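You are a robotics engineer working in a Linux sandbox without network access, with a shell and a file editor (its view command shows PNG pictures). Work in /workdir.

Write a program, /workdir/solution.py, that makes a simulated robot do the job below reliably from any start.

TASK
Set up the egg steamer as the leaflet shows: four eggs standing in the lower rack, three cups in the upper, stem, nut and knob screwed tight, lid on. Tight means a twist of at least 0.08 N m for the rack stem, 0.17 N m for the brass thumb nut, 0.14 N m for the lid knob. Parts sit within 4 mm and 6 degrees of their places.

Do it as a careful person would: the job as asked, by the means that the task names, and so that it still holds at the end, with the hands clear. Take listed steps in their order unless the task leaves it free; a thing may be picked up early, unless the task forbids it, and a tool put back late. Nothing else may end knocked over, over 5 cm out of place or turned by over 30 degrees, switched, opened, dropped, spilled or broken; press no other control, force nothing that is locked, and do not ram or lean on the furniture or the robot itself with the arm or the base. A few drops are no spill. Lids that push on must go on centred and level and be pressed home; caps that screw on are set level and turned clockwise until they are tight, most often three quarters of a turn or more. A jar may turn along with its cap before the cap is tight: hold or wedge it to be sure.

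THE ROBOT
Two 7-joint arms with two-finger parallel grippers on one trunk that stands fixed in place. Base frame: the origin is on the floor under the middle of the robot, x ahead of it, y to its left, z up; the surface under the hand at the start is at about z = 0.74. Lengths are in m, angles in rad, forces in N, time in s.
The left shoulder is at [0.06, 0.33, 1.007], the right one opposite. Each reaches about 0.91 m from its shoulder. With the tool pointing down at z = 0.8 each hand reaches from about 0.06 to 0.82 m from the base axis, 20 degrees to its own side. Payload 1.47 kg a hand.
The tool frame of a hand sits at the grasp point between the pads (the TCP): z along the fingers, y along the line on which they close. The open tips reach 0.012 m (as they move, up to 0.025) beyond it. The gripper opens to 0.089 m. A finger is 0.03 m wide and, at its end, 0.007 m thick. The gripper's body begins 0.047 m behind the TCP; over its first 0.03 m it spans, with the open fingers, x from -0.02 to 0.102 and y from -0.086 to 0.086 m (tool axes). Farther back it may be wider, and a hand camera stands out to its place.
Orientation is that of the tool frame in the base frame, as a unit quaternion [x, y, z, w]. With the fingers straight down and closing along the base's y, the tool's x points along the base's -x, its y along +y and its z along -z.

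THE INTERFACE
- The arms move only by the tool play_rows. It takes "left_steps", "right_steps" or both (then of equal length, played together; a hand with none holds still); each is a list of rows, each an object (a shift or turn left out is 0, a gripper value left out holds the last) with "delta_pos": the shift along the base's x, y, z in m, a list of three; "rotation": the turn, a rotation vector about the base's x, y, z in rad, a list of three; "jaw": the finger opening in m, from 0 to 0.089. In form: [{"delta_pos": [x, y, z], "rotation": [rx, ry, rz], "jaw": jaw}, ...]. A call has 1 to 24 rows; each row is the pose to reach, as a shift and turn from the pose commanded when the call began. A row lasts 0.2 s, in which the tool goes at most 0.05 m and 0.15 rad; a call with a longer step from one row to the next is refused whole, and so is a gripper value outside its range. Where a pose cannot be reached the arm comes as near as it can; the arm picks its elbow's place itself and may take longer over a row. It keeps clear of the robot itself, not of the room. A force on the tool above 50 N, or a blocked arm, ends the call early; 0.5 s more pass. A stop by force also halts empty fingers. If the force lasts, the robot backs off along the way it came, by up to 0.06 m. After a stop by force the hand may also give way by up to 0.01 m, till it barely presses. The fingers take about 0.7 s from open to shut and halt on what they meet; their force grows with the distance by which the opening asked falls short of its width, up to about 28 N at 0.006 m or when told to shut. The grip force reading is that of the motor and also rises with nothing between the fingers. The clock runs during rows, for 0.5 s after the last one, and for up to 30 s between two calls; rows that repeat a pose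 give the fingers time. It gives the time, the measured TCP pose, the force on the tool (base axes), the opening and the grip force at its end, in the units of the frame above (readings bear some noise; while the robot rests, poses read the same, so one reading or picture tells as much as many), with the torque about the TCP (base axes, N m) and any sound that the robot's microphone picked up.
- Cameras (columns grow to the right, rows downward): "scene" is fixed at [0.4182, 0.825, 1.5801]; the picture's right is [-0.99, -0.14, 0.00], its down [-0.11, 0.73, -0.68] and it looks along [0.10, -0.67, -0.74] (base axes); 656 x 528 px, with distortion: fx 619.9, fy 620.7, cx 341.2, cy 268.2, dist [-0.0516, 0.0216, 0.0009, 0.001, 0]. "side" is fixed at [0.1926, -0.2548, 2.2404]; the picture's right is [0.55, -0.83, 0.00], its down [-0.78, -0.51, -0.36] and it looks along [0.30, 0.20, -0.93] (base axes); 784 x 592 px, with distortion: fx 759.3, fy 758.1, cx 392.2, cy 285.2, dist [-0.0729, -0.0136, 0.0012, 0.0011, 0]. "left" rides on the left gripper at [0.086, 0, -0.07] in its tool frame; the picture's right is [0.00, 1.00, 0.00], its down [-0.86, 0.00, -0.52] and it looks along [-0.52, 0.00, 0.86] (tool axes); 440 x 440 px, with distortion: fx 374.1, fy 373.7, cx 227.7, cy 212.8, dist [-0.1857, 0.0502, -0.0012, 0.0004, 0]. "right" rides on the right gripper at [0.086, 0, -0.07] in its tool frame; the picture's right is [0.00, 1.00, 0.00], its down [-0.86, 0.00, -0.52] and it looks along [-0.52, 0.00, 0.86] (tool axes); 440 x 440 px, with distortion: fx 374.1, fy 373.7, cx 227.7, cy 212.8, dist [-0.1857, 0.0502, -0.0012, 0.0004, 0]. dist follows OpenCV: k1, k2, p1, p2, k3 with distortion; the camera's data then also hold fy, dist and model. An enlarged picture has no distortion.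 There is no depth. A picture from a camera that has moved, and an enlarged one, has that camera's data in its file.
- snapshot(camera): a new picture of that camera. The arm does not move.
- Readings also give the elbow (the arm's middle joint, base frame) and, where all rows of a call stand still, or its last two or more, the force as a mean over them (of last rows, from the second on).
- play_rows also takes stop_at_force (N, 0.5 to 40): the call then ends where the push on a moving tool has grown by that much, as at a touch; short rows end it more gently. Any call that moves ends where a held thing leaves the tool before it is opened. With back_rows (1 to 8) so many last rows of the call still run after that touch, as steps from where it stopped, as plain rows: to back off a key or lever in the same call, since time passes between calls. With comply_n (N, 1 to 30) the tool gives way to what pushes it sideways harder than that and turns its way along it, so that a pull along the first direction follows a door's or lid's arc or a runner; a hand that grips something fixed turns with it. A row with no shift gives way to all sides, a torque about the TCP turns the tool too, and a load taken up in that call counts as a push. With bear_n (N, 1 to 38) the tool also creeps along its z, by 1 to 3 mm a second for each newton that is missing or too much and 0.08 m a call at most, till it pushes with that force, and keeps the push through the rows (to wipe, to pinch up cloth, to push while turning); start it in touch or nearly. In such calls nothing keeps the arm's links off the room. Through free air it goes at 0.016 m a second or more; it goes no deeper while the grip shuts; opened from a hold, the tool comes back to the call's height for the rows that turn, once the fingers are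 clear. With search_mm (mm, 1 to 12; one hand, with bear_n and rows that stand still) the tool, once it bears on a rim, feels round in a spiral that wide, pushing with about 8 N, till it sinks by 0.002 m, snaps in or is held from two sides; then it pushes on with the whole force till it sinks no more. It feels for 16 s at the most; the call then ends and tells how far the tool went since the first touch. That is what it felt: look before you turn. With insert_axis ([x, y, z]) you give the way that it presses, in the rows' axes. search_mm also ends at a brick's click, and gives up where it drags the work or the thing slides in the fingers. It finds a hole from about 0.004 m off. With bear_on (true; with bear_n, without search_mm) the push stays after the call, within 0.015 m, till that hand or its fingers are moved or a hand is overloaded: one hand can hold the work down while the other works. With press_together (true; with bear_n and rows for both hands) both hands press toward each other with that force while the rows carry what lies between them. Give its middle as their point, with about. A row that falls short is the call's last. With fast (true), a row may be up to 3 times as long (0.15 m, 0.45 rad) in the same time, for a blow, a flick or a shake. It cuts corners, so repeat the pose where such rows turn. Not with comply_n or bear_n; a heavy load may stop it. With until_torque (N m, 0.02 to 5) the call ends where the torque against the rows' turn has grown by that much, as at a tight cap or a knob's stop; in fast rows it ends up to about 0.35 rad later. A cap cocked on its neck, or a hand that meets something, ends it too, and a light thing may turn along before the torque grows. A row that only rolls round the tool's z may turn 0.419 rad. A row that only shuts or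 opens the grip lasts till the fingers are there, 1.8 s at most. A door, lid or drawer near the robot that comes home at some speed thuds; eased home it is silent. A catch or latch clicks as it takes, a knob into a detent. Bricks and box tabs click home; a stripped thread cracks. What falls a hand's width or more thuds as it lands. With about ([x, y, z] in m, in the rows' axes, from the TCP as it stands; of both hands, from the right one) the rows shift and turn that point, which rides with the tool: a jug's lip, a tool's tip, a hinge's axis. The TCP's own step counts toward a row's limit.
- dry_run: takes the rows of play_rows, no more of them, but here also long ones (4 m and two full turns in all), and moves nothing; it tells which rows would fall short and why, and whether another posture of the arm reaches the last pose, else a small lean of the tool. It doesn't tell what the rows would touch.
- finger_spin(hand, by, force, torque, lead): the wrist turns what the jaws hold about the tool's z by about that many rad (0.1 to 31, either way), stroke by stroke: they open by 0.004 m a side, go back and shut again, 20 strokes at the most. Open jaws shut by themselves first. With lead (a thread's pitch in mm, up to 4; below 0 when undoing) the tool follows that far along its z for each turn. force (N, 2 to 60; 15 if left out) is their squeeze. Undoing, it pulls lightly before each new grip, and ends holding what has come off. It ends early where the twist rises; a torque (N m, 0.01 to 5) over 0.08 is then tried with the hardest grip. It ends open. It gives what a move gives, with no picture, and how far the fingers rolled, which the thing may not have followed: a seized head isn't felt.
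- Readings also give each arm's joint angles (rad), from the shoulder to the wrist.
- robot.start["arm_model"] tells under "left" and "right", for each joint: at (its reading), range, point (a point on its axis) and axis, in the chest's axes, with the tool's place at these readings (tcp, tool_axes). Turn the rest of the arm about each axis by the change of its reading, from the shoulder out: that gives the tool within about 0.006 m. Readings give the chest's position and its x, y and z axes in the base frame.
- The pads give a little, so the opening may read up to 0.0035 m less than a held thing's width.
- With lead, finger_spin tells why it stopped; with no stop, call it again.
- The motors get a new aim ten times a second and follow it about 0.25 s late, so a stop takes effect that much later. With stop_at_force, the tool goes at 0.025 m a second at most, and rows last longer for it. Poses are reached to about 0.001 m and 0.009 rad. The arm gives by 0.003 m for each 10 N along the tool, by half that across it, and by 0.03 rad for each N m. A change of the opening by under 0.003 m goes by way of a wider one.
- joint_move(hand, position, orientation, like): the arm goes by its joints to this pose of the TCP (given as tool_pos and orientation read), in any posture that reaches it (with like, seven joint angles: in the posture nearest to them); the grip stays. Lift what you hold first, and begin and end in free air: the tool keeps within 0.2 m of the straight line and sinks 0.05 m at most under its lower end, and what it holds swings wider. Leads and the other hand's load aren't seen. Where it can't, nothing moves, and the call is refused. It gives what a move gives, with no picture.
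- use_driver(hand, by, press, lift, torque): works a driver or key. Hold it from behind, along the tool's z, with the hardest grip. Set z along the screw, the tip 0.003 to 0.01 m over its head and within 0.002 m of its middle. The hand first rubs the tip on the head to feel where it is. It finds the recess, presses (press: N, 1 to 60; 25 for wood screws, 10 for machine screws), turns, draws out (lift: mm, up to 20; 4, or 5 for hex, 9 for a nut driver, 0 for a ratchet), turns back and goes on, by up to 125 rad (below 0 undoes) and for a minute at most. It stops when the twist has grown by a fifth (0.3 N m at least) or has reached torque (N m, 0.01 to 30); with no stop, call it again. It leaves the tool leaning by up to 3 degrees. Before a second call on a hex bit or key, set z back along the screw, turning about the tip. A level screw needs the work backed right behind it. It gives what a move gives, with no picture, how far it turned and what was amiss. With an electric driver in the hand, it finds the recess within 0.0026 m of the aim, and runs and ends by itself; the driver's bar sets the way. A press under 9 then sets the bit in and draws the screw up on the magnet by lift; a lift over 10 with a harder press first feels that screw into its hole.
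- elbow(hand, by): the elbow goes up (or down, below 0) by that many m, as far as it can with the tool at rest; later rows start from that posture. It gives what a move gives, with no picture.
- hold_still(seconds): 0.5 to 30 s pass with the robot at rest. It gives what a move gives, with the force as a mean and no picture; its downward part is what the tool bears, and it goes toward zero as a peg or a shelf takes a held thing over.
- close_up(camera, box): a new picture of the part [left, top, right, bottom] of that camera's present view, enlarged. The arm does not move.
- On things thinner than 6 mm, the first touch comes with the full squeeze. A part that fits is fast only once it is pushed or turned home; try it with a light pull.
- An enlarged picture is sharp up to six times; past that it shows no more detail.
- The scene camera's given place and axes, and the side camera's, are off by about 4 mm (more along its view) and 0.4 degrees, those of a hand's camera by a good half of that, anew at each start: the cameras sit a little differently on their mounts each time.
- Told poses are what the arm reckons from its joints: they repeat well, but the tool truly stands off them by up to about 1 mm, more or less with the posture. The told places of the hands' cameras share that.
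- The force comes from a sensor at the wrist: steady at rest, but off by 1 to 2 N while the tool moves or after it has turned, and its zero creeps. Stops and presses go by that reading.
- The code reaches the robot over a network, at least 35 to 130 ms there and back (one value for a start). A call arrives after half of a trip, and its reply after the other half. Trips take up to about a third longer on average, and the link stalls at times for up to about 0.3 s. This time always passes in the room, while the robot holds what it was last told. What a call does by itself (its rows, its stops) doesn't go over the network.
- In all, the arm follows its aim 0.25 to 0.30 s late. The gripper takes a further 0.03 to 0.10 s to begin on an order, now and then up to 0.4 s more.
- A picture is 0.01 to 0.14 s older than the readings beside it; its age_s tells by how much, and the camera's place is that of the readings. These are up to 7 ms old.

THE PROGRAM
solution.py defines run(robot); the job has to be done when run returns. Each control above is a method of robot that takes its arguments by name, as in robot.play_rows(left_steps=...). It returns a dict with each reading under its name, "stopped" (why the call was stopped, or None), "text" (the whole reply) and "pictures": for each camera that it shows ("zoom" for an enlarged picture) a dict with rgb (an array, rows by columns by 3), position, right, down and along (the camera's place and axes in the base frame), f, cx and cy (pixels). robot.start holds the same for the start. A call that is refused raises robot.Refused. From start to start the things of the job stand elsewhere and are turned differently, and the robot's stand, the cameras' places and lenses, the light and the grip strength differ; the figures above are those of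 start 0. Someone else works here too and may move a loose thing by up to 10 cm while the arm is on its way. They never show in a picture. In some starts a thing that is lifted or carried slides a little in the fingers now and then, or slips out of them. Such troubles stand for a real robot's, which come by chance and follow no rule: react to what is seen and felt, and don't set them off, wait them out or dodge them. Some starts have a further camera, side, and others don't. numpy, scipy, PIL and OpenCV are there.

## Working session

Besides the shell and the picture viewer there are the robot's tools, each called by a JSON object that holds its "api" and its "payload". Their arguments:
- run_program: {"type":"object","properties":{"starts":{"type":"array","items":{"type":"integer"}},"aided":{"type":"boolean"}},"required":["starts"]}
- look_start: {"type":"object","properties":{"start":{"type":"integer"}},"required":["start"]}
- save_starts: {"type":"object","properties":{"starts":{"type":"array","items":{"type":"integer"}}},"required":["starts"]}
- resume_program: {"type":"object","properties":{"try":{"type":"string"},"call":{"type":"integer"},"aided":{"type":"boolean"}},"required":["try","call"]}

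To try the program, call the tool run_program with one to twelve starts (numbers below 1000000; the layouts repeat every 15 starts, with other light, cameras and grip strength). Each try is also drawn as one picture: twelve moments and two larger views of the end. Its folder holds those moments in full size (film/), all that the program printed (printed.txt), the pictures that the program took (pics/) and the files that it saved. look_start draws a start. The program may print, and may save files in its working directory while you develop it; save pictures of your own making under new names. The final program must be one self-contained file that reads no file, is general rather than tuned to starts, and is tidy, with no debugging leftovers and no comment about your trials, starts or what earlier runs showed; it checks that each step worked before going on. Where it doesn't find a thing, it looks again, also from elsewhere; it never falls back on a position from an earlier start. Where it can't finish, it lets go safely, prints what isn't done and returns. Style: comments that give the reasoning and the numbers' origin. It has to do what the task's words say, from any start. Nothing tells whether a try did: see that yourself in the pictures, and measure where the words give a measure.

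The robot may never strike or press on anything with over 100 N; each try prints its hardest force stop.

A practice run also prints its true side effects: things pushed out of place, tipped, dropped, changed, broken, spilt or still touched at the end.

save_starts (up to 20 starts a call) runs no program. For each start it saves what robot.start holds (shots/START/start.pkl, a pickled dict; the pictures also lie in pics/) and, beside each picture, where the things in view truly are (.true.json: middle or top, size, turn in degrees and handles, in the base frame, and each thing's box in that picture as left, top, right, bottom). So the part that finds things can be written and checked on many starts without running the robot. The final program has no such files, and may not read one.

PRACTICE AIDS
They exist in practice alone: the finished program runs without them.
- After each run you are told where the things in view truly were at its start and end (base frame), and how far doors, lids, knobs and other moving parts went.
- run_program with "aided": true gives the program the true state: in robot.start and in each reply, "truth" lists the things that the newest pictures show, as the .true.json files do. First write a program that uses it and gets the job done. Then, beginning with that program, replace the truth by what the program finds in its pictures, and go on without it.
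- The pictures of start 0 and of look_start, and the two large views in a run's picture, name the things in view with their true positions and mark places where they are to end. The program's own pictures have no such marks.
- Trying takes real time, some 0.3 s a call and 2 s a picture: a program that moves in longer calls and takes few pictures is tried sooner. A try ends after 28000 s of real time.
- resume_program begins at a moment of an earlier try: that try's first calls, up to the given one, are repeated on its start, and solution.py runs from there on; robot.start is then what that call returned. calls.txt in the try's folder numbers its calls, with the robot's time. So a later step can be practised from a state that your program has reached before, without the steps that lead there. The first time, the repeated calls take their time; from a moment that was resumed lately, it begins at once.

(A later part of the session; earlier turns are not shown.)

```bash
cd /workdir; ls; ls dev dev/src; wc -l dev/src/*.py
```

```text
dev
pics
runs
shots
solution.py
start0
dev:
base0.py
build.sh
cal0.py
cal1.py
cal2.py
cal3.py
cal4.py
cal5.py
det.sh
dv.py
ends.py
hooks.py
measure.py
mont.py
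resume.sh
show.py
snap
src
sub.py
t_det.py
t_drop.py
t_dropper.py
t_elbow.py
t_flip.py
t_plan.py
t_screw.py
t_survey.py
t_tumble.py
t_x.py

dev/src:
00_head.py
10_shapes.py
12_parts.py
20_vision.py
25_scene.py
30_arm.py
35_plan.py
40_job.py
   124 dev/src/00_head.py
   160 dev/src/10_shapes.py
    54 dev/src/12_parts.py
   320 dev/src/20_vision.py
   263 dev/src/25_scene.py
   206 dev/src/30_arm.py
   158 dev/src/35_plan.py
   587 dev/src/40_job.py
  1872 total
```

```bash
cd /workdir; cat dev/src/40_job.py
```

```text
# ---------------------------------------------------------------------------------------------------------------
# The job.
# ---------------------------------------------------------------------------------------------------------------

CRUISE = TABLE + 0.09  # above the tallest loose thing, wherever someone may have put it
LIFT = 0.07  # a part goes straight up this far, off its peg or stud and clear of its neighbours
# A chamfer takes a part from about 1.5 mm off, so these tries leave no gap out to 5 mm.
POKES = [np.zeros(3)] + [radius * MM * level(heading * DEG) for radius, step in ((2, 60), (4, 40))
                         for heading in np.arange(0, 360, step)]
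TIGHT = {STEM: 0.08, NUT: 0.17, KNOB: 0.14}
SEATED, FIRM = 0.06, 0.24  # N m. A thread runs at 0.04 at most, so FIRM is enough for all three.
# Pushes to try while tightening, in N. Steel on steel holds about 0.016 N m for each, and the pads bear some 20 N in all.
PUSHES = {STEM: (7, 10, 5), NUT: (10, 13, 8, 15), KNOB: (12, 15, 10, 17)}


def viewpoint(point, distance, axes):
    """The tool's pose that has the point in the middle of its camera's picture."""
    return Pose(point - axes @ (CAMERA.p + distance * CAMERA.axis), axes)


class Job:
    def __init__(self, robot):
        self.arms = [Arm(robot, side) for side in ("left", "right")]
        for arm in self.arms:
            arm.calibrate(robot.start["pictures"][arm.side])
        self.scene = Scene(self.check_in)
        self.built = []  # the pot, and all that has its place in it
        self.tight = []
        self.lost = {}  # for a kind of part: the one that has gone missing, as it was last seen

    def check_in(self):
        """Long searches read the robot now and then, so that the link to it never lies silent for long."""
        if time.monotonic() - max(arm.read_at for arm in self.arms) > 20:
            self.arms[0].call("hold_still", seconds=0.5)

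    # Moving -----------------------------------------------------------------------------------------------------

    def carried(self, arm, opening):
        """Points on the hand and its load, in the tool's frame."""
        points = hand_points(round(arm.width, 2), round(opening, 2))[0]
        return np.vstack([points, arm.load.pose.out(arm.load.shape.skin(0.01))]) if arm.load else points

    def go(self, arm, *stops, **options):
        stopped = arm.move(*stops, **options)
        if stopped:
            raise Setback(stopped)

    def travel(self, arm, goal, opening=None):
        """Goes to the goal, or as far above it as is clear of everything. It leaves straight upward and flies no higher
        than it must, so that what slips doesn't fall far."""
        relief, points = self.scene.relief(), self.carried(arm, opening or arm.width)
        path = [arm.pose] + [arm.drawn_in(pose) for pose in arm.paced(arm.pose, goal, 0.04)[:-1]] + [goal]
        needed = np.array([pose.p[2] + relief.lack(pose.out(points), WIDE) for pose in path])
        needed += 0.02 if arm.load else 0  # it may slide down in the fingers
        for k, pose in enumerate(path):
            if min(np.linalg.norm((pose.p - end.p)[:2]) for end in (arm.pose, goal)) > 0.06:
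                needed[k] = max(needed[k], pose.p[2] + CRUISE - pose.out(points)[:, 2].min())
        end = goal.shifted(UP * max(needed[-1] - goal.p[2], 0))
        needed = np.max([needed, np.r_[needed[1:], 0], np.r_[0, needed[:-1]]], 0)
        needed = np.minimum(np.maximum.accumulate(needed), np.maximum.accumulate(needed[::-1])[::-1])
        path = [pose.shifted(UP * max(height - pose.p[2], 0)) for pose, height in zip(path, needed)]
        arm.parked = False
        if path[0].p[2] > arm.pose.p[2] + 3 * MM:
            self.go(arm, path[0], shift=0.02)
        self.go(arm, *path[1:], end, jaw=opening)
        arm.raise_elbow()
        if arm.pose.off(end) > 2 * MM:
            self.go(arm, end)
        if arm.pose.off(end) > 3 * MM:
            arm.shunned.append(goal)
            raise Setback(f"the {arm.side} arm falls short")

    def station(self, arm):
        """Where an idle hand waits, out of the other's way."""
        return Pose([0.50, arm.sign * 0.33, 1.0], tool_axes(arm.sign * 110 * DEG, -25 * DEG))

    def other(self, arm):
        return self.arms[1 - self.arms.index(arm)]

    def park(self, arm):
        if not arm.parked:
            self.travel(arm, self.station(arm), OPEN)
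            if abs(arm.joints[2]) > 1.5 or arm.joints[5] < 0:  # the shoulder or the wrist has gone over
                arm.unfold(self.station(arm))
            arm.parked = True

    # Looking ----------------------------------------------------------------------------------------------------

    def overview(self, shift=0.0):
        """Pictures of the whole table from 0.4 m above it, each hand taking its own side."""
        views = []
        for arm in self.arms:
            for k, (x, y, lean) in enumerate(((0.50, 0.45, 22), (0.62, 0.42, 43), (0.62, 0.14, 43), (0.50, 0.09, 22),
                                              (0.54, 0.27, 22))):
                pose = Pose([x + shift, arm.sign * (y - shift), 1.075], tool_axes(0, lean * DEG))
                if k == 0 and not arm.parked:
                    arm.unfold(pose)
                else:
                    self.go(arm, pose, jaw=OPEN)
                views.append(arm.look())
            self.go(arm, self.station(arm))
            arm.parked = True
            views.append(arm.look())
        return views

    def survey(self):
        views = self.overview()
        mounts = self.scene.survey(views)
        for arm in self.arms:
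            arm.mount = mounts[arm.side]
            arm.wood = np.median([view.wood for view in views if view.side == arm.side], 0)
        pot = self.find(POT)
        pot.pose = upright(pot.pose.p, wrap(pot.pose.yaw, np.pi))
        self.built.append(pot)
        for arm in self.arms:
            arm.middle = pot.middle[1]

    def look_at(self, arm, thing, like, views=(), distance=None):
        """A close view of the thing with the tool turned about `like` that, and from another side than `views`."""
        self.park(self.other(arm))
        relief, shape, points = self.scene.relief(), thing.shape, self.carried(arm, OPEN)
        others = [other for other in self.scene.things if other.apart(thing) < 0.2 and not other.twin_of(thing)]
        top = thing.pose.out(shape.skin(shape.radius / 2))
        top = top[top[:, 2] > thing.middle[2]]

        def cost(pose):
            angles = [angle_between(pose.R @ CAMERA.axis, view.camera.axis) / DEG for view in views]
            alike = np.interp(angles, [15, 29, 45], [11, 1.5, 0]).sum()
            twist = np.interp(arm.posture(pose)[1], [0, 0.9, 2], [0, 0.9, 7])  # twisting the forearm swings the elbow out
            return 0.3 * strain(arm, pose) + twist + np.linalg.norm(turn_of(pose.R @ like.T)) + alike

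        def hindrance(pose):
            hidden = np.any([other.shape.hides(other.pose.into(top), other.pose.into(pose.out(CAMERA.p)))
                             for other in others], 0) if shape.radius < 0.05 else 0
            return 4 * np.mean(hidden) + max(relief.lack(pose.out(points), WIDE), 0) / 0.01

        options = []
        for heading, lean, farther in itertools.product(HEADINGS, (0, 15, 30, 45), (0, 0.07)):
            pose = viewpoint(thing.middle, (distance or 0.15 + 1.3 * shape.radius) + farther, tool_axes(heading, lean * DEG))
            options.append((cost(pose) + farther / 0.015, pose))
        options = sorted((option for option in options if np.isfinite(option[0])), key=lambda option: option[0])[:24]
        if not options:
            raise Setback(f"no way to look at the {shape.name}")
        self.travel(arm, min(options, key=lambda option: option[0] + hindrance(option[1]))[1], OPEN)
        return arm.look()

    def nearest(self, thing):
        return self.arms[int(thing.middle[1] < 0)]

    def look_round(self, thing, distance=0.34):
        """Two views of all that lies round the thing, out to nearly half that distance."""
        arm, views = self.nearest(thing), []
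        for _ in range(2):
            views.append(self.look_at(arm, thing, tool_axes(arm.bearing(thing.middle), STRAIGHT_DOWN), views, distance))
        return views

    def find(self, shape, place=None):
        """A loose part of this kind. One that has gone missing is sought where it was last seen, on the steamer if that
        was near, and then everywhere."""
        lost, scene = self.lost.pop(shape, None), self.scene
        if lost and lost.apart(self.built[0]) < POT.radius + shape.radius + 0.03:
            views = self.look_round(Thing(shape, place.pose), 0.22 + shape.radius)
            if self.seek(scene.dropped(shape, views, place.pose.p)):
                return scene.things[-1]
        if lost:
            self.seek(scene.suspects(shape, self.look_round(lost), lost.middle))
        for shift in (0.04, -0.03, None):
            loose = [thing for thing in scene.all(shape) if thing not in self.built]
            if loose:
                return min(loose, key=lambda thing: thing.pose.tilt + sum(map(thing.apart, self.built[:1])))
            if shift is None:
                raise Failure(f"the {shape.name} is nowhere to be seen")
            for arm in self.arms:
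                self.park(arm)
            self.seek(scene.suspects(shape, self.overview(shift)))

    def seek(self, suspects):
        """Looks closely at what may be the missing part, till it is."""
        for thing in suspects[:4]:
            self.scene.things.append(thing)
            try:
                if self.confirm(self.nearest(thing), thing):
                    return True
            except Setback as setback:
                print("Looking on:", setback)
            self.scene.things.remove(thing)
        return False

    def lose(self, thing):
        self.lost[thing.shape] = Thing(thing.shape, self.scene.resting(thing.shape, thing.middle))
        self.scene.things = self.scene.besides(thing)

    def follow_pot(self):
        """Finds the steamer again by its topmost wall, in case it has been moved. What is in it has gone along."""
        wall = [thing for thing in self.built if thing.shape in (POT, RING)][-1]
        views, shifts = self.look_round(wall), grid(span(0.11, 4 * MM), span(0.11, 4 * MM), [0.0])
        pose = best_match(wall.shape, [wall.pose], shifts, views, 4 * MM, plain=True)[0]
        found = self.scene.standing(wall.shape, pose, views)
        if found.score > FOUND and found.apart(wall) > 3 * MM:
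            moved = upright(found.pose.p, found.pose.yaw) @ upright(wall.pose.p, wall.pose.yaw).inverse()
            for thing in self.built:
                thing.pose = moved @ thing.pose

    def confirm(self, arm, thing, like=None):
        """Looks closely where the thing is thought to be. If it is there, puts its pose right and gives the views."""
        like = tool_axes(arm.bearing(thing.middle)) if like is None else like
        views, others = [self.look_at(arm, thing, like)], self.scene.besides(thing)
        found = self.scene.refit(thing, views, others)
        found.adrift = thing.adrift
        if found.unsteady or found.score < SURE:
            guess = found if found.score > FOUND else thing
            views.append(self.look_at(arm, guess, like, views))
            found = self.scene.refit(guess, views, others)
        if found.score < FOUND:
            return []
        thing.pose, thing.score = found.pose, found.score
        return views

    def examine(self, arm, thing, like=None):
        views = self.confirm(arm, thing, like)
        if not views:
            self.follow_pot() if thing in self.built else self.lose(thing)
            raise Setback(f"the {thing.shape.name} isn't where it was")
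        return views

    def check_hold(self, arm, view):
        """The pads centre a part between them, so the picture has only to tell where it sits along them. That shows
        well across the line of sight, and not along it: a small shift is put down to the take, and a large one to a
        slide up or down, unless another way fits clearly better."""
        shape, pose, closing = arm.load.shape, view.tool @ arm.load.pose, view.tool.R[:, 1]
        turned = [pose.turned(turn(closing * angle), view.tool.p) for angle in span(18 * DEG, 3 * DEG)]

        def fitted(pose, way, priors):
            way = unit(way - (way @ closing) * closing)
            return fit(shape, pose, [view], priors, axes=np.transpose([way, closing, np.cross(way, closing)]))

        def slid(aside):
            shifts = grid(span(aside * MM, 1.5 * MM), span(0.02, 1.5 * MM)) @ [np.cross(closing, UP), UP]
            return max((fitted(pose, UP, (3, 0.7, aside / 5, 0.7, 3, 0.7))
                        for pose in best_match(shape, turned, shifts, [view], 1.5 * MM, keep=3)), key=score_of)

        across = np.cross(closing, pose.out(UP * shape.grip.height) - view.camera.p)
        kept, plumb, any_way = fitted(pose, across, (1.5, 0.7, 0, 0.5, 0.7, 0.5)), slid(0), slid(15)
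        plumb.score += 0.05 if np.linalg.norm(kept.middle - pose.out(shape.middle)) > 2 * MM else -0.1
        any_way.score -= 0.15
        found = max(kept, plumb, any_way, key=score_of)
        if found.score < 0.25:
            raise Setback(f"the {shape.name} isn't in the hand as it should be")
        arm.load.pose = view.tool.inverse() @ found.pose

    def misfit(self, arm, thing, place):
        """Looks how far the part is off its place, as a share of the 4 mm and 6 degrees that the task allows."""
        views, shape = self.examine(arm, thing, arm.pose.R), thing.shape
        if shape.radius > 0.05:
            thing.pose = fit(shape, thing.pose, views, (2, 2, 1, 2, 2, 1), self.scene.besides(thing)).pose
            self.recheck(place.on, views)
        off = np.linalg.norm((thing.middle - place.pose.out(shape.middle))[:2])
        return max(off / (4 * MM), max(thing.pose.tilt, abs(place.skew(shape, thing.pose))) / (6 * DEG))

    def recheck(self, thing, views, held=()):
        """Puts right, by a millimetre or two, a thing that the views show in part."""
        found = fit(thing.shape, thing.pose, views, (2, 2, 0, 0, 0, 1), self.scene.besides(thing) + list(held))
        if found.score > FOUND:
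            thing.pose = found.pose

    # Handling ---------------------------------------------------------------------------------------------------

    def stops(self, thing, relief):
        """Places to stand the thing for a better hold: a free holder for an egg, else the bare table near the robot."""
        holders = [Place(holder, UP * 3 * MM) for holder in self.scene.all(EGG_HOLDER) if thing.shape is EGG
                   and all(egg.apart(holder) > 0.03 for egg in self.scene.all(EGG))]
        bare = (relief.heights < TABLE + MM) & self.scene.known
        clear = cv2.distanceTransform(bare.astype(np.uint8), cv2.DIST_L2, 3) * CELL - thing.shape.radius
        spots = grid(np.arange(0.34, 0.7, 0.01), span(0.5, 0.01), [TABLE])
< truncated lines 275-312 >
...l(arm, plan.take, plan.take_opening)
        found = fit(thing.shape, thing.pose, [arm.look()], (3, 3, 0, 0, 0, 0), self.scene.besides(thing))
        if wary and (found.score < 0.2 or found.apart(thing) > 4 * MM):
            raise Setback(f"the {thing.shape.name} has moved")
        if arm.move(plan.take, stop_at_force=3):
            self.scene.mark(arm.pose.out(hand_points(arm.width)[0]))
            raise Setback(f"the fingers met something beside the {thing.shape.name}")
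        self.clasp(arm, thing.shape, plan.take_opening)
        arm.load, arm.plan = Thing(thing.shape, arm.pose.inverse() @ thing.pose), plan
        self.scene.things.remove(thing)
        self.go(arm, plan.take.shifted(UP * LIFT), shift=0.02)
        self.check_grip(arm)

    def check_grip(self, arm):
        if not arm.grips(arm.load.shape):
            raise Setback(f"the {arm.load.shape.name} has slipped")

    def aimed(self, plan):
        """The tool's pose that sets the part on its place, now that it is known how it sits in the hand."""
        held = plan.arm.load.pose
        pose = plan.put @ held
        pose = pose.turned(swing(pose.axis, plan.aim.axis))
        pose = pose.turned(turn(-UP * plan.place.skew(plan.thing.shape, pose)))
        return Pose(plan.place.pose.p + plan.rest, pose.R) @ held.inverse()

    def touch(self, arm, tool, entry, force):
        """Lowers the load from a little above where it may engage. Gives how far above `tool` it came to rest."""
        above = tool.shifted(UP * max(entry + 4 * MM, arm.pose.p[2] - tool.p[2]))
        self.go(arm, Pose([*arm.pose.p[:2], above.p[2]], arm.pose.R), above, shift=0.01)
        height = arm.lower(tool, entry, force)
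        self.check_grip(arm)
        return height

    def put(self, plan):
        """Sets the part down by feel. Where it lands on a rim or a stud, it is lifted and tried again a little aside:
        sliding it about would drag the loose racks along."""
        arm, thing, place = plan.arm, plan.thing, plan.place
        self.travel(arm, plan.put.shifted(UP * (place.entry + 0.035)))
        self.check_grip(arm)
        view = arm.look()
        self.check_hold(arm, view)
        if place.on.shape:
            self.recheck(place.on, [view], [Thing(thing.shape, view.tool @ arm.load.pose)])
        tool, top, sink = self.aimed(plan), place.entry, place.entry - place.thread
        if 0 < sink < 5 * MM:  # heights are only good to a millimetre or two, so feel the stud's top first
            top = self.touch(arm, tool.shifted(6 * MM * tool.R[:, 1]), top, 4)
        enough = top - sink + (min(sink / 2, 3 * MM) or 3 * MM) if place.on in self.built else 0.01
        for aside in POKES if sink else POKES[:1]:
            height = self.touch(arm, tool.shifted(aside), top, 2.5 if thing.shape.grip.gentle else 4)
            if height < top - 1.5 * MM and (height > enough or thing.shape is NUT):  # on the chamfer, or rubbing
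                height = arm.lower(tool.shifted(aside), top, 6)
            if thing.shape is NUT and place.thread and height < top - sink - 3 * MM:  # its thread bites from one end only
                arm.load.pose = NUT.over(arm.load.pose)
                raise Setback("the nut is the wrong way up")
            if height < enough:
                return self.release(plan, place.pose.p[2] + plan.rest[2] + place.thread)
        raise Setback(f"the {thing.shape.name} doesn't go down")

    def release(self, plan, height):
        arm, thing = plan.arm, plan.thing
        pose = arm.pose @ arm.load.pose
        arm.grip(plan.put_opening)
        thing.pose, thing.adrift, arm.load = Pose([*pose.p[:2], height], pose.R), False, None
        self.scene.things.append(thing)

    def set_down(self, arm):
        """Stands what the hand holds on a free spot."""
        if not arm.grips(arm.load.shape):
            return self.write_off(arm)
        thing, relief, plans = Thing(arm.load.shape, arm.pose @ arm.load.pose), self.scene.relief(), []
        righted = thing.pose.turned(swing(thing.pose.axis, UP)) if thing.pose.tilt < 30 * DEG else thing.pose
        for stop in self.stops(thing, relief):
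            pose = righted.shifted(stop.pose.p - [*righted.p[:2], thing.shape.lowest(righted)])
            tools = [pose.turned(turn(UP * heading)) @ arm.load.pose.inverse() for heading in HEADINGS]
            cost, gaps = costs([arm], tools, thing.shape.grip.width, relief)
            k = cost.argmin()
            plans.append(Plan(cost[0, k], arm, thing, stop, (arm.pose, tools[k]), (0, gaps[k])))
        self.put(min(plans, key=lambda plan: plan.cost))

    def write_off(self, arm):
        """The load has slipped. If the fingers have caught it by another part, it goes back where it came from. The next
        look will tell how it has landed."""
        plan = arm.plan
        if arm.width > 1 * MM:
            self.travel(arm, plan.take.shifted(UP * LIFT))
            arm.lower(plan.take, LIFT, 3)
            arm.grip(plan.take_opening)
        slipped, arm.load = Thing(arm.load.shape, arm.pose @ arm.load.pose), None
        if slipped.apart(plan.thing) < 0.02:
            self.scene.things.append(plan.thing)
        else:
            self.lose(slipped)

    def recover(self):
        for arm in self.arms:
            if arm.load:
                self.set_down(arm)

    def bring(self, shape, place):
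        """Brings a part to its place, by way of a stop if need be, and again if it doesn't sit right."""
        thing, handled, doubt = None, False, False
        for attempt in range(12):
            try:
                self.recover()
                if thing not in self.scene.things:
                    thing = self.find(shape, place)
                plan = self.choose(thing, place, handled)
                # A large part hides its place from the camera, in the hand and when it is on it.
                if (doubt or shape.radius > 0.05) and thing.apart(place.on) > 0.03:
                    self.examine(plan.arm, place.on, plan.put.R)
                self.examine(plan.arm, thing, plan.take.R)
                plan = self.choose(thing, place, handled)
                self.take(plan, wary=attempt % 4 < 3)
                doubt = True
                self.put(plan)
                handled, doubt = True, False
                if plan.place is place and self.misfit(plan.arm, thing, place) < 0.7:
                    thing.place = place
                    self.built.append(thing)
                    return thing
            except Setback as setback:
                print("Trying again:", setback)
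        raise Failure(f"the {shape.name} can't be brought to its place")

    def fill(self, rack, shape, depth):
        """Brings a part to each of the rack's holes. Before they are covered, one more view makes sure that none has been
        disturbed meanwhile."""
        things = [self.bring(shape, Place(rack, hole - UP * depth)) for hole in rack.shape.hole_centres()]
        arm = min(self.arms, key=lambda arm: arm.parked)
        views = [self.look_at(arm, rack, tool_axes(arm.bearing(rack.middle), STRAIGHT_DOWN))]
        for thing in things:
            found = fit(shape, thing.pose, views, (2, 2, 0, 0, 0, 0), self.scene.besides(thing))
            if found.score < 0.35 or found.apart(thing) > 3.5 * MM:
                self.built.remove(thing)
                self.bring(shape, thing.place)

    # Screwing ---------------------------------------------------------------------------------------------------

    def press(self, arm, newtons):
        """Pressing on a part keeps its base from turning along. The arm is springy: aiming 1 mm too low pushes with
        1.15 N, and pushes straight down if the aim also lies a third of that nearer to the shoulder."""
        way = (-UP - level(arm.bearing(arm.pose.p)) / 3) * newtons / 1.15 * MM
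        arm.play([{"delta_pos": (way * share).tolist()} for share in (0.5, 1)])

    def stroke(self, arm, shape, start, opening, newtons=7):
        """Turns the part down its thread by 220 degrees, and tells whether it may have met its seat. The sensor's zero
        drifts by up to 0.1 N m as the hand turns, so the stop is set above that."""
        self.go(arm, start)
        self.clasp(arm, shape, opening)
        self.press(arm, newtons)
        stopped = arm.play([{"rotation": [0, 0, -0.16 * k]} for k in range(1, 25)], until_torque=0.12)["stopped"]
        twist = arm.torque[2]
        if not stopped:
            self.press(arm, -newtons)
        arm.grip(opening)
        return stopped or twist - arm.torque[2] > SEATED

    def tighten(self, arm, shape, start, opening, newtons):
        """Turns on in steps of 2 degrees till the twist is FIRM or has stopped growing. Gives the twist, read against the
        sensor's zero in the same posture."""
        self.go(arm, start)
        zero, twists = arm.torque[2], []
        self.clasp(arm, shape, opening)
        self.press(arm, newtons)
        while len(twists) < 30:
            arm.play([{"rotation": [0, 0, -0.04]}])
            twists.append(arm.torque[2])
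            still_running = len(twists) > 5 and max(twists) < zero + SEATED
            if twists[-1] > zero + FIRM or len(twists) - np.argmax(twists) > 6 or still_running:
                break
        self.press(arm, -newtons)
        arm.grip(opening)
        return max(twists) - arm.torque[2]

    def drive(self, arm, shape, tool, opening):
        """Runs the part down and tightens it. Too light a push lets its base turn along and too hard a one makes the
        pads slip, so several are tried. The thread keeps the most twist that it has had, less what it takes to run."""
        self.travel(arm, tool(1.9), opening)
        self.go(arm, tool(1.9), stop_at_force=4)
        pushes, tries, most = PUSHES[shape], 0, 0.0
        for _ in range(24):  # twice what the longest thread takes
            if self.stroke(arm, shape, tool(1.9), opening):
                twist = self.tighten(arm, shape, tool(0.8), opening, pushes[tries % len(pushes)])
                tries, most = tries + int(twist > SEATED), max(most, twist)
                if most > TIGHT[shape] + (0.05 if tries < len(pushes) else 0.015):
                    return self.tight.append(shape)
        raise Failure(f"the {shape.name} doesn't get tight")

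    def straighten(self, arm, part, tool, opening, home):
        """Lifts what the part is screwed to just clear by it, and sets it down on its place."""
        base = part.place.on
        tool = tool.shifted((base.pose.p - tool.p) * [1, 1, 0])
        self.travel(arm, tool, opening)
        self.go(arm, tool, stop_at_force=3)
        self.clasp(arm, part.shape, opening)
        back, shift = turn(-UP * home.skew(base.shape, base.pose)), (home.pose.p - base.pose.p) * [1, 1, 0]
        goal = tool.turned(back).shifted(shift)
        self.go(arm, tool.shifted(UP * 7 * MM), goal.shifted(UP * 7 * MM), shift=2 * MM)
        arm.lower(goal, 0, 3)
        arm.grip(opening)
        base.pose = base.pose.turned(back).shifted(shift)

    def screw(self, part, round_it):
        """Screws the part tight. Its base may turn and wander with that, and is then set right in what is round it."""
        shape, base, pot = part.shape, part.place.on, self.built[0]
        hold, opening = holds(shape, [0.0])[0][2], shape.grip.width + 14 * MM

        def tool(arm, roll):
            """On the pot's axis, as the part works its way onto the axis that it is turned about."""
            return upright([*pot.pose.p[:2], part.place.pose.p[2]], arm.bearing(pot.pose.p) + roll) @ hold

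        arm = min(self.arms, key=lambda arm: strain(arm, tool(arm, 0)) + 0.5 * arm.parked)
        for attempt in range(6):
            try:
                self.park(self.other(arm))
                if shape not in self.tight:
                    if attempt:
                        self.examine(arm, base, tool(arm, 0).R)
                    self.drive(arm, shape, functools.partial(tool, arm), opening)
                home = Place(round_it, UP * (base.pose.p - round_it.pose.p)[2], yaw=pot.pose.yaw - round_it.pose.yaw)
                misfit = self.misfit(arm, base, home)
                part.pose = part.place.pose
                if misfit < 0.45 + 0.1 * attempt:
                    return
                self.straighten(arm, part, tool(arm, 0), opening, home)
            except Setback as setback:
                print("Trying again:", setback)
        raise Failure(f"the {shape.name} can't be screwed on as it should be")

    def assemble(self):
        """The leaflet's steps. The heights follow from the parts' outlines; an egg sinks 9.6 mm into its hole. The nut
        takes more twist than the pads can give the stem, and so turns that on by some 2 degrees, and the cup rack too."""
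        pot = self.built[0]
        rack = self.bring(EGG_RACK, Place(pot, UP * 5 * MM))
        stem = self.bring(STEM, Place(rack, UP * 40.5 * MM, entry=11, thread=3))
        self.screw(stem, pot)
        self.fill(rack, EGG, 9.6 * MM)
        ring = self.bring(RING, Place(pot, UP * 46 * MM, entry=6))
        yaw = pot.pose.yaw - stem.pose.yaw + rack.place.skew(EGG_RACK, rack.pose) + 2 * DEG
        upper = self.bring(CUP_RACK, Place(stem, UP * 51.8 * MM, entry=25, yaw=yaw))
        self.screw(self.bring(NUT, Place(upper, UP * 16 * MM, entry=9.5, thread=6.5)), ring)
        self.fill(upper, CUP, 15.5 * MM)
        lid = self.bring(LID, Place(ring, UP * 72 * MM, entry=6))
        self.screw(self.bring(KNOB, Place(lid, UP * 31 * MM, entry=11, thread=3)), ring)

    def retire(self):
        """Lets go of whatever is held, on the table if it can, else on what is below it, and takes the hands away."""
        for arm in self.arms:
            for step in (self.set_down, self.give_up_load, self.park):
                try:
                    if arm.load or step == self.park:
                        step(arm)
                except Setback as setback:
                    print("While letting go:", setback)

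    def give_up_load(self, arm):
        arm.move(arm.pose.shifted(UP * (TABLE - 0.005 - arm.load.shape.lowest(arm.pose @ arm.load.pose))), shift=2 * MM,
                 stop_at_force=3)
        arm.grip(arm.width + 2 * GAPS[0])
        arm.load = None

    def undone(self):
        missing = {shape: count - sum(thing.shape is shape for thing in self.built) for shape, count in NEEDED.items()}
        return ([f"{count} {shape.name} to be put in place" for shape, count in missing.items() if count and shape is not POT]
                + [f"the {shape.name} to be screwed tight" for shape in TIGHT if shape not in self.tight])


def run(robot):
    job = Job(robot)
    try:
        job.survey()
        job.assemble()
        print("The steamer is set up.")
    except (Setback, Failure) as failure:
        print(f"Stopped, as {failure}. Not done:", "; ".join(job.undone()) or "the last check")
    job.retire()
```

```bash
cd /workdir; sed -n 270,315p dev/src/40_job.py; cat dev/src/35_plan.py
```

```text
        holders = [Place(holder, UP * 3 * MM) for holder in self.scene.all(EGG_HOLDER) if thing.shape is EGG
                   and all(egg.apart(holder) > 0.03 for egg in self.scene.all(EGG))]
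        bare = (relief.heights < TABLE + MM) & self.scene.known
        clear = cv2.distanceTransform(bare.astype(np.uint8), cv2.DIST_L2, 3) * CELL - thing.shape.radius
        spots = grid(np.arange(0.34, 0.7, 0.01), span(0.5, 0.01), [TABLE])
        spots = spots[clear[cells(spots)] > 0.015]
        if thing.pose.tilt > 135 * DEG:  # if it can't be turned over where it is, it may be elsewhere
            spots = spots[np.linalg.norm(spots - thing.middle, axis=1) > 0.08]
        wanted = 0.15 if thing.pose.tilt > 135 * DEG else 0.05  # a hand that turns a part over lies nearly flat
        merit = np.minimum(clear[cells(spots)], wanted) - 0.05 * np.linalg.norm(spots - self.built[0].pose.p, axis=1)
        merit -= 0.02 * np.linalg.norm(spots - thing.middle, axis=1)
        return holders + [Place(Thing(None, Pose(spot)), np.zeros(3)) for spot in spots[np.argsort(-merit)[:1]]]

    def choose(self, thing, place, handled):
        """The plan for the thing: straight to its place or, where that is far more awkward, to a stop on the way. A cloth
        is soft and its height is a guess, so the hand may come closer to it if nothing else will do."""
        for clutter in (1.0, 0.5, 0.1):
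            relief = self.scene.relief([thing], clutter)
            plan = plan_move(self.arms, thing, place, relief, True)
            if not plan or (plan.cost > 6 and not handled):
                for stop in self.stops(thing, relief):
                    self.check_in()
                    first = plan_move(self.arms, thing, stop, relief, False, plan.cost - 3.5 if plan else np.inf)
                    if first and (not plan or plan_move(self.arms, Thing(thing.shape, first.aim), place, relief, True,
                                                        plan.cost - 2)):
                        return first
            if plan:
                return plan
        self.examine(self.nearest(thing), thing)  # it may not be as it seemed
        raise Setback(f"no hold for the {thing.shape.name}")

    def clasp(self, arm, shape, opening):
        """Shuts the fingers on a part. An egg gets about 15 N, as 5 mm less is asked than its width reads."""
        arm.grip(shape.grip.width - 6.5 * MM if shape.grip.gentle else 0)
        if not arm.grips(shape):
            arm.shunned.append(arm.pose)
            arm.grip(max(opening, arm.width + 4 * MM))
            raise Setback(f"the fingers missed the {shape.name}")

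    def take(self, plan, wary):
        arm, thing = plan.arm, plan.thing
        self.park(self.other(arm))
        self.travel(arm, plan.take, plan.take_opening)
        found = fit(thing.shape, thing.pose, [arm.look()], (3, 3, 0, 0, 0, 0), self.scene.besides(thing))
        if wary and (found.score < 0.2 or found.apart(thing) > 4 * MM):
            raise Setback(f"the {thing.shape.name} has moved")
# ---------------------------------------------------------------------------------------------------------------
# Choosing how to hold a part: the same hold has to fit where it lies and where it goes.
# ---------------------------------------------------------------------------------------------------------------

GAPS = np.array([3.5, 6, 10]) * MM  # between a pad and the part, where it is tight, fair and roomy
WIDE = len(MARGINS) - 1
HEADINGS = np.arange(24) * np.pi / 12


def finger_boxes(width):
    """Pad, rib and three steps of the links, as ranges along the tool's axes (mm; out from the pad's face and back from
    its tip), each with the index of its margin. They are measured in pictures that one hand took of the other."""
    half, tip = width / 2 / MM, tip_reach(width) / MM
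    finger = [((-15, 15), (0, 7), (-38, 0), 0), ((-8.5, 8.5), (7, 14), (-40, -11), 0), ((-16, 16), (0, 24), (-53, -40), 2),
              ((-16, 16), (0, 38), (-66, -53), 2), ((-16, 16), (0, min(52, 86 - half)), (-85, -66), 2)]
    return [(np.array([x, side * np.add(y, half), np.add(z, tip)]) * MM, margin)
            for x, y, z, margin in finger for side in (-1, 1)]


# The palm, the body, its plug, the camera with its strut, the flange, and the wrist, which may bulge to any side.
BODY_BOXES = [(np.array(box) * MM, margin) for *box, margin in (
    ((-22, 28), (-52, 52), (-80, -47), 3), ((-37, 37), (-52, 52), (-148, -80), 3), ((-55, -32), (-16, 16), (-118, -80), 3),
    ((73, 107), (-14, 14), (-98, -63), 3), ((28, 73), (-12, 12), (-98, -66), 3), ((-38, 38), (-38, 38), (-178, -148), 4),
    ((-90, 90), (-90, 90), (-240, -235), 5))]


@functools.lru_cache(None)
def hand_points(*widths):
    """Points on the hand at these openings, and their margins. They lie closely enough that no wall, widened by that
    margin, slips between them."""
    points, margins = [], []
    for box, margin in BODY_BOXES + [box for width in widths for box in finger_boxes(width)]:
        counts = np.ceil(np.abs(box[:, 1] - box[:, 0]) / (2 * MARGINS[margin] + 2 * MM)).astype(int) + 1
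        filled = grid(*(np.linspace(*ends, count) for ends, count in zip(box, counts)))
        points.append(filled[np.isclose(filled[..., None], box).any((1, 2))])
        margins.append(np.full(len(points[-1]), margin))
    return np.vstack(points), np.concatenate(margins)


def room(tools, width, relief):
    """For each pose of the tool: the index of the widest of GAPS by which it can open there, or -1. The margins grow
    with the gap."""
    result = np.full(len(tools), -1)
    for index, gap in enumerate(GAPS):
        points, margins = hand_points(width, width + 2 * gap)
        for k in np.flatnonzero(result == index - 1):
            result[k] += relief.lack(tools[k].out(points), margins + index) <= 0
    return result


def strain(arm, tool):
    """How awkward the pose is for this arm, where 1 is about as bad as 15 degrees of lean; infinite if it can't, or would
    come near the other hand or the wall. A nearly straight wrist whips round at small moves, and tipping the hand
    toward its camera brings that close to the table."""
    stretch, (_, twist, bend, roll) = arm.stretch(tool), arm.posture(tool)
    across = -arm.sign * tool.p[1]
    outside, *ends = arm.sign * (tool.out([[0, 0, -0.247], [0, 0, 0], CAMERA.p])[:, 1] - arm.middle)
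    if stretch > LONGEST or across > 0.2 or abs(roll) > MOST_ROLL or twist > 2 or max(outside + 0.07, *ends) > HALF_WIDTH:
        return np.inf
    return (ramp(stretch, LONGEST - 0.025, LONGEST) + 3 * ramp(-stretch, -0.3, -0.15) + 4 * ramp(-bend, -0.4, -0.1)
            + 2 * ramp(across, 0, 0.2) + 5 * ramp(outside, 0.46, 0.56) + 0.15 * roll ** 2
            + angle_between(tool.axis, -UP) / (15 * DEG) + 10 * abs(tool.R[2, 1]) + 2 * ramp(-tool.R[2, 0], 0.4, 0.6)
            + 3 * sum(tool.off(pose) < 20 * MM for pose in arm.shunned))


def costs(arms, tools, width, relief):
    """For each arm and pose of the tool its cost, and for each pose its gap."""
    cost = np.array([[strain(arm, tool) for tool in tools] for arm in arms])
    fits, usable = np.full(len(tools), -1), np.flatnonzero(np.isfinite(cost).any(0))
    fits[usable] = room([tools[k] for k in usable], width, relief)
    return cost + np.array([3, 1, 0, np.inf])[fits], GAPS[fits]


class Place:
    """Where a part goes: `offset` in the frame of the thing that it is `on`, and turned by `yaw` against that thing.
    `entry` is how many mm higher it begins to engage, and `thread` how many of these are left to the thread."""

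    def __init__(self, on, offset, entry=0.0, thread=0.0, yaw=0.0):
        self.on, self.offset, self.yaw = on, np.array(offset), yaw
        self.entry, self.thread = entry * MM, thread * MM

    @property
    def pose(self):
        return upright(self.on.pose.out(self.offset), self.on.pose.yaw + self.yaw)

    def skew(self, shape, pose):
        """By how much a part with this pose is turned against the place. Only a rack's holes show that."""
        return wrap(pose.yaw - self.pose.yaw, 2 * np.pi / shape.folds) if shape.folds else 0.0


class Plan:
    """An arm, and its tool's poses and the pads' gaps for taking the thing and for setting it down at the place."""

    def __init__(self, cost, arm, thing, place, tools, gaps):
        self.cost, self.arm, self.thing, self.place = cost, arm, thing, place
        self.take, self.put = tools
        self.take_opening, self.put_opening = thing.shape.grip.width + 2 * np.array(gaps)
        self.held = self.take.inverse() @ thing.pose
        self.aim = self.put @ self.held
        self.rest = self.aim.p - place.pose.p  # zero unless it is left tipped


def holds(shape, leans, offsets=(0,)):
    """The ways to hold the upright part, the best first: their cost, lean, and the tool's pose in the part's frame. A
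    leaning pad's lower corner would hit the ground, so the part may be held some mm toward that corner: the offsets."""
    grip, found = shape.grip, []
    for lean, offset, (rank, depth), wall in itertools.product(leans, offsets, enumerate(grip.depths),
                                                               {grip.wall, -grip.wall}):
        axes, height = tool_axes(0, lean), grip.height if abs(lean) < 100 * DEG else grip.low
        tool = Pose([0, wall, height] - axes @ [-np.sign(lean) * offset * MM, 0, tip_reach(grip.width) - depth], axes)
        if (lean or not offset) and tool.out(hand_points(grip.width)[0])[:, 2].min() >= grip.floor:
            found.append((0.7 * rank + (offset / 7) ** 2, lean, tool))
    return sorted(found, key=lambda hold: hold[0] + abs(hold[1]) / (15 * DEG))


def tilts_left(thing, lean):
    """How a hold with this lean may leave the thing at a stop. The tool can lean only so far there, so a fallen thing may
    be left partly righted if it rights itself from that or stays so, as an egg does; or it is laid down as it lay. What
    stands on its head is first laid on its side."""
    shape, tilt = thing.shape, thing.pose.tilt
    safe = np.inf if shape is EGG else 0.6 * np.arctan(2 * shape.outline[1, 0] / shape.height)
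    lefts = {lean - np.clip(lean, low * DEG, 52.5 * DEG) for low in (-30, -45)}
    lefts = [left for left in lefts if not left or abs(left) < min(safe, tilt - 30 * DEG)]
    lying = [tilt, *np.radians([90, 97.5, 105])] if tilt > 135 * DEG else [tilt] if tilt > 45 * DEG else []
    return lefts + [np.sign(lean) * left for left in lying if abs(abs(lean) - left) < 46 * DEG]


def plan_move(arms, thing, place, relief, final, limit=np.inf):
    """The cheapest way, if it costs less than `limit`, to take the thing and set it down at the place."""
    shape, best = thing.shape, None
    frame = Pose(thing.pose.p, swing(UP, thing.pose.axis) @ turn(UP * heading_of(thing.pose.axis)))
    goal = upright(place.pose.p, frame.yaw + place.pose.yaw - thing.pose.yaw)
    shifts = np.arange(len(HEADINGS))
    barred = np.where((shifts - shifts[:, None]) * shape.folds % len(HEADINGS), np.inf, 0)  # a rack's holes have places
    leans = span(37.5 * DEG, 7.5 * DEG)[1:] if final else span(min(52.5 * DEG + thing.pose.tilt, np.pi), 7.5 * DEG)
    leans = leans[np.abs(np.abs(leans) - thing.pose.tilt) < 70 * DEG]  # any flatter, and the hand would lie on the table
    offsets = (0, 5, 9, -5, -9, 13, -13)[:3 if thing.pose.tilt < 45 * DEG else 5 if thing.pose.tilt < 135 * DEG else 7]
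    for hold_cost, lean, hold in holds(shape, leans, offsets):
        for left in [0.0] if final else tilts_left(thing, lean):
            base = hold_cost + np.interp(abs(left) / DEG, [0, 105, 180], [0, 21, 60])  # for the work that is left
            if base + abs(lean - left) / (15 * DEG) >= limit:
                continue
            takes = [frame @ upright([0, 0, 0], heading) @ hold for heading in HEADINGS]
            take_cost, take_gaps = costs(arms, takes, shape.grip.width, relief)
            if base + take_cost.min() >= limit:
                continue
            tipped = Pose(np.zeros(3)).turned(turn([0, left, 0]), shape.middle)
            aims = [goal @ upright(-UP * shape.lowest(tipped), heading) @ tipped for heading in HEADINGS]
            put_cost, put_gaps = costs(arms, [aim @ hold for aim in aims], shape.grip.width, relief)
            # What is left tipped is righted most easily with its top toward the shoulder.
            put_cost += [[3 * aim.axis @ level(arm.bearing(goal.p)) + 3 * abs(np.sin(left)) for aim in aims] for arm in arms]
            total = base + take_cost[:, :, None] + put_cost[:, None, :] + barred
            total += np.array([0.5 * arm.parked for arm in arms])[:, None, None]
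            a, i, j = np.unravel_index(total.argmin(), total.shape)
            if total[a, i, j] < limit:
                limit = total[a, i, j]
                best = Plan(limit, arms[a], thing, place, (takes[i], aims[j] @ hold), (take_gaps[i], put_gaps[j]))
    return best
```

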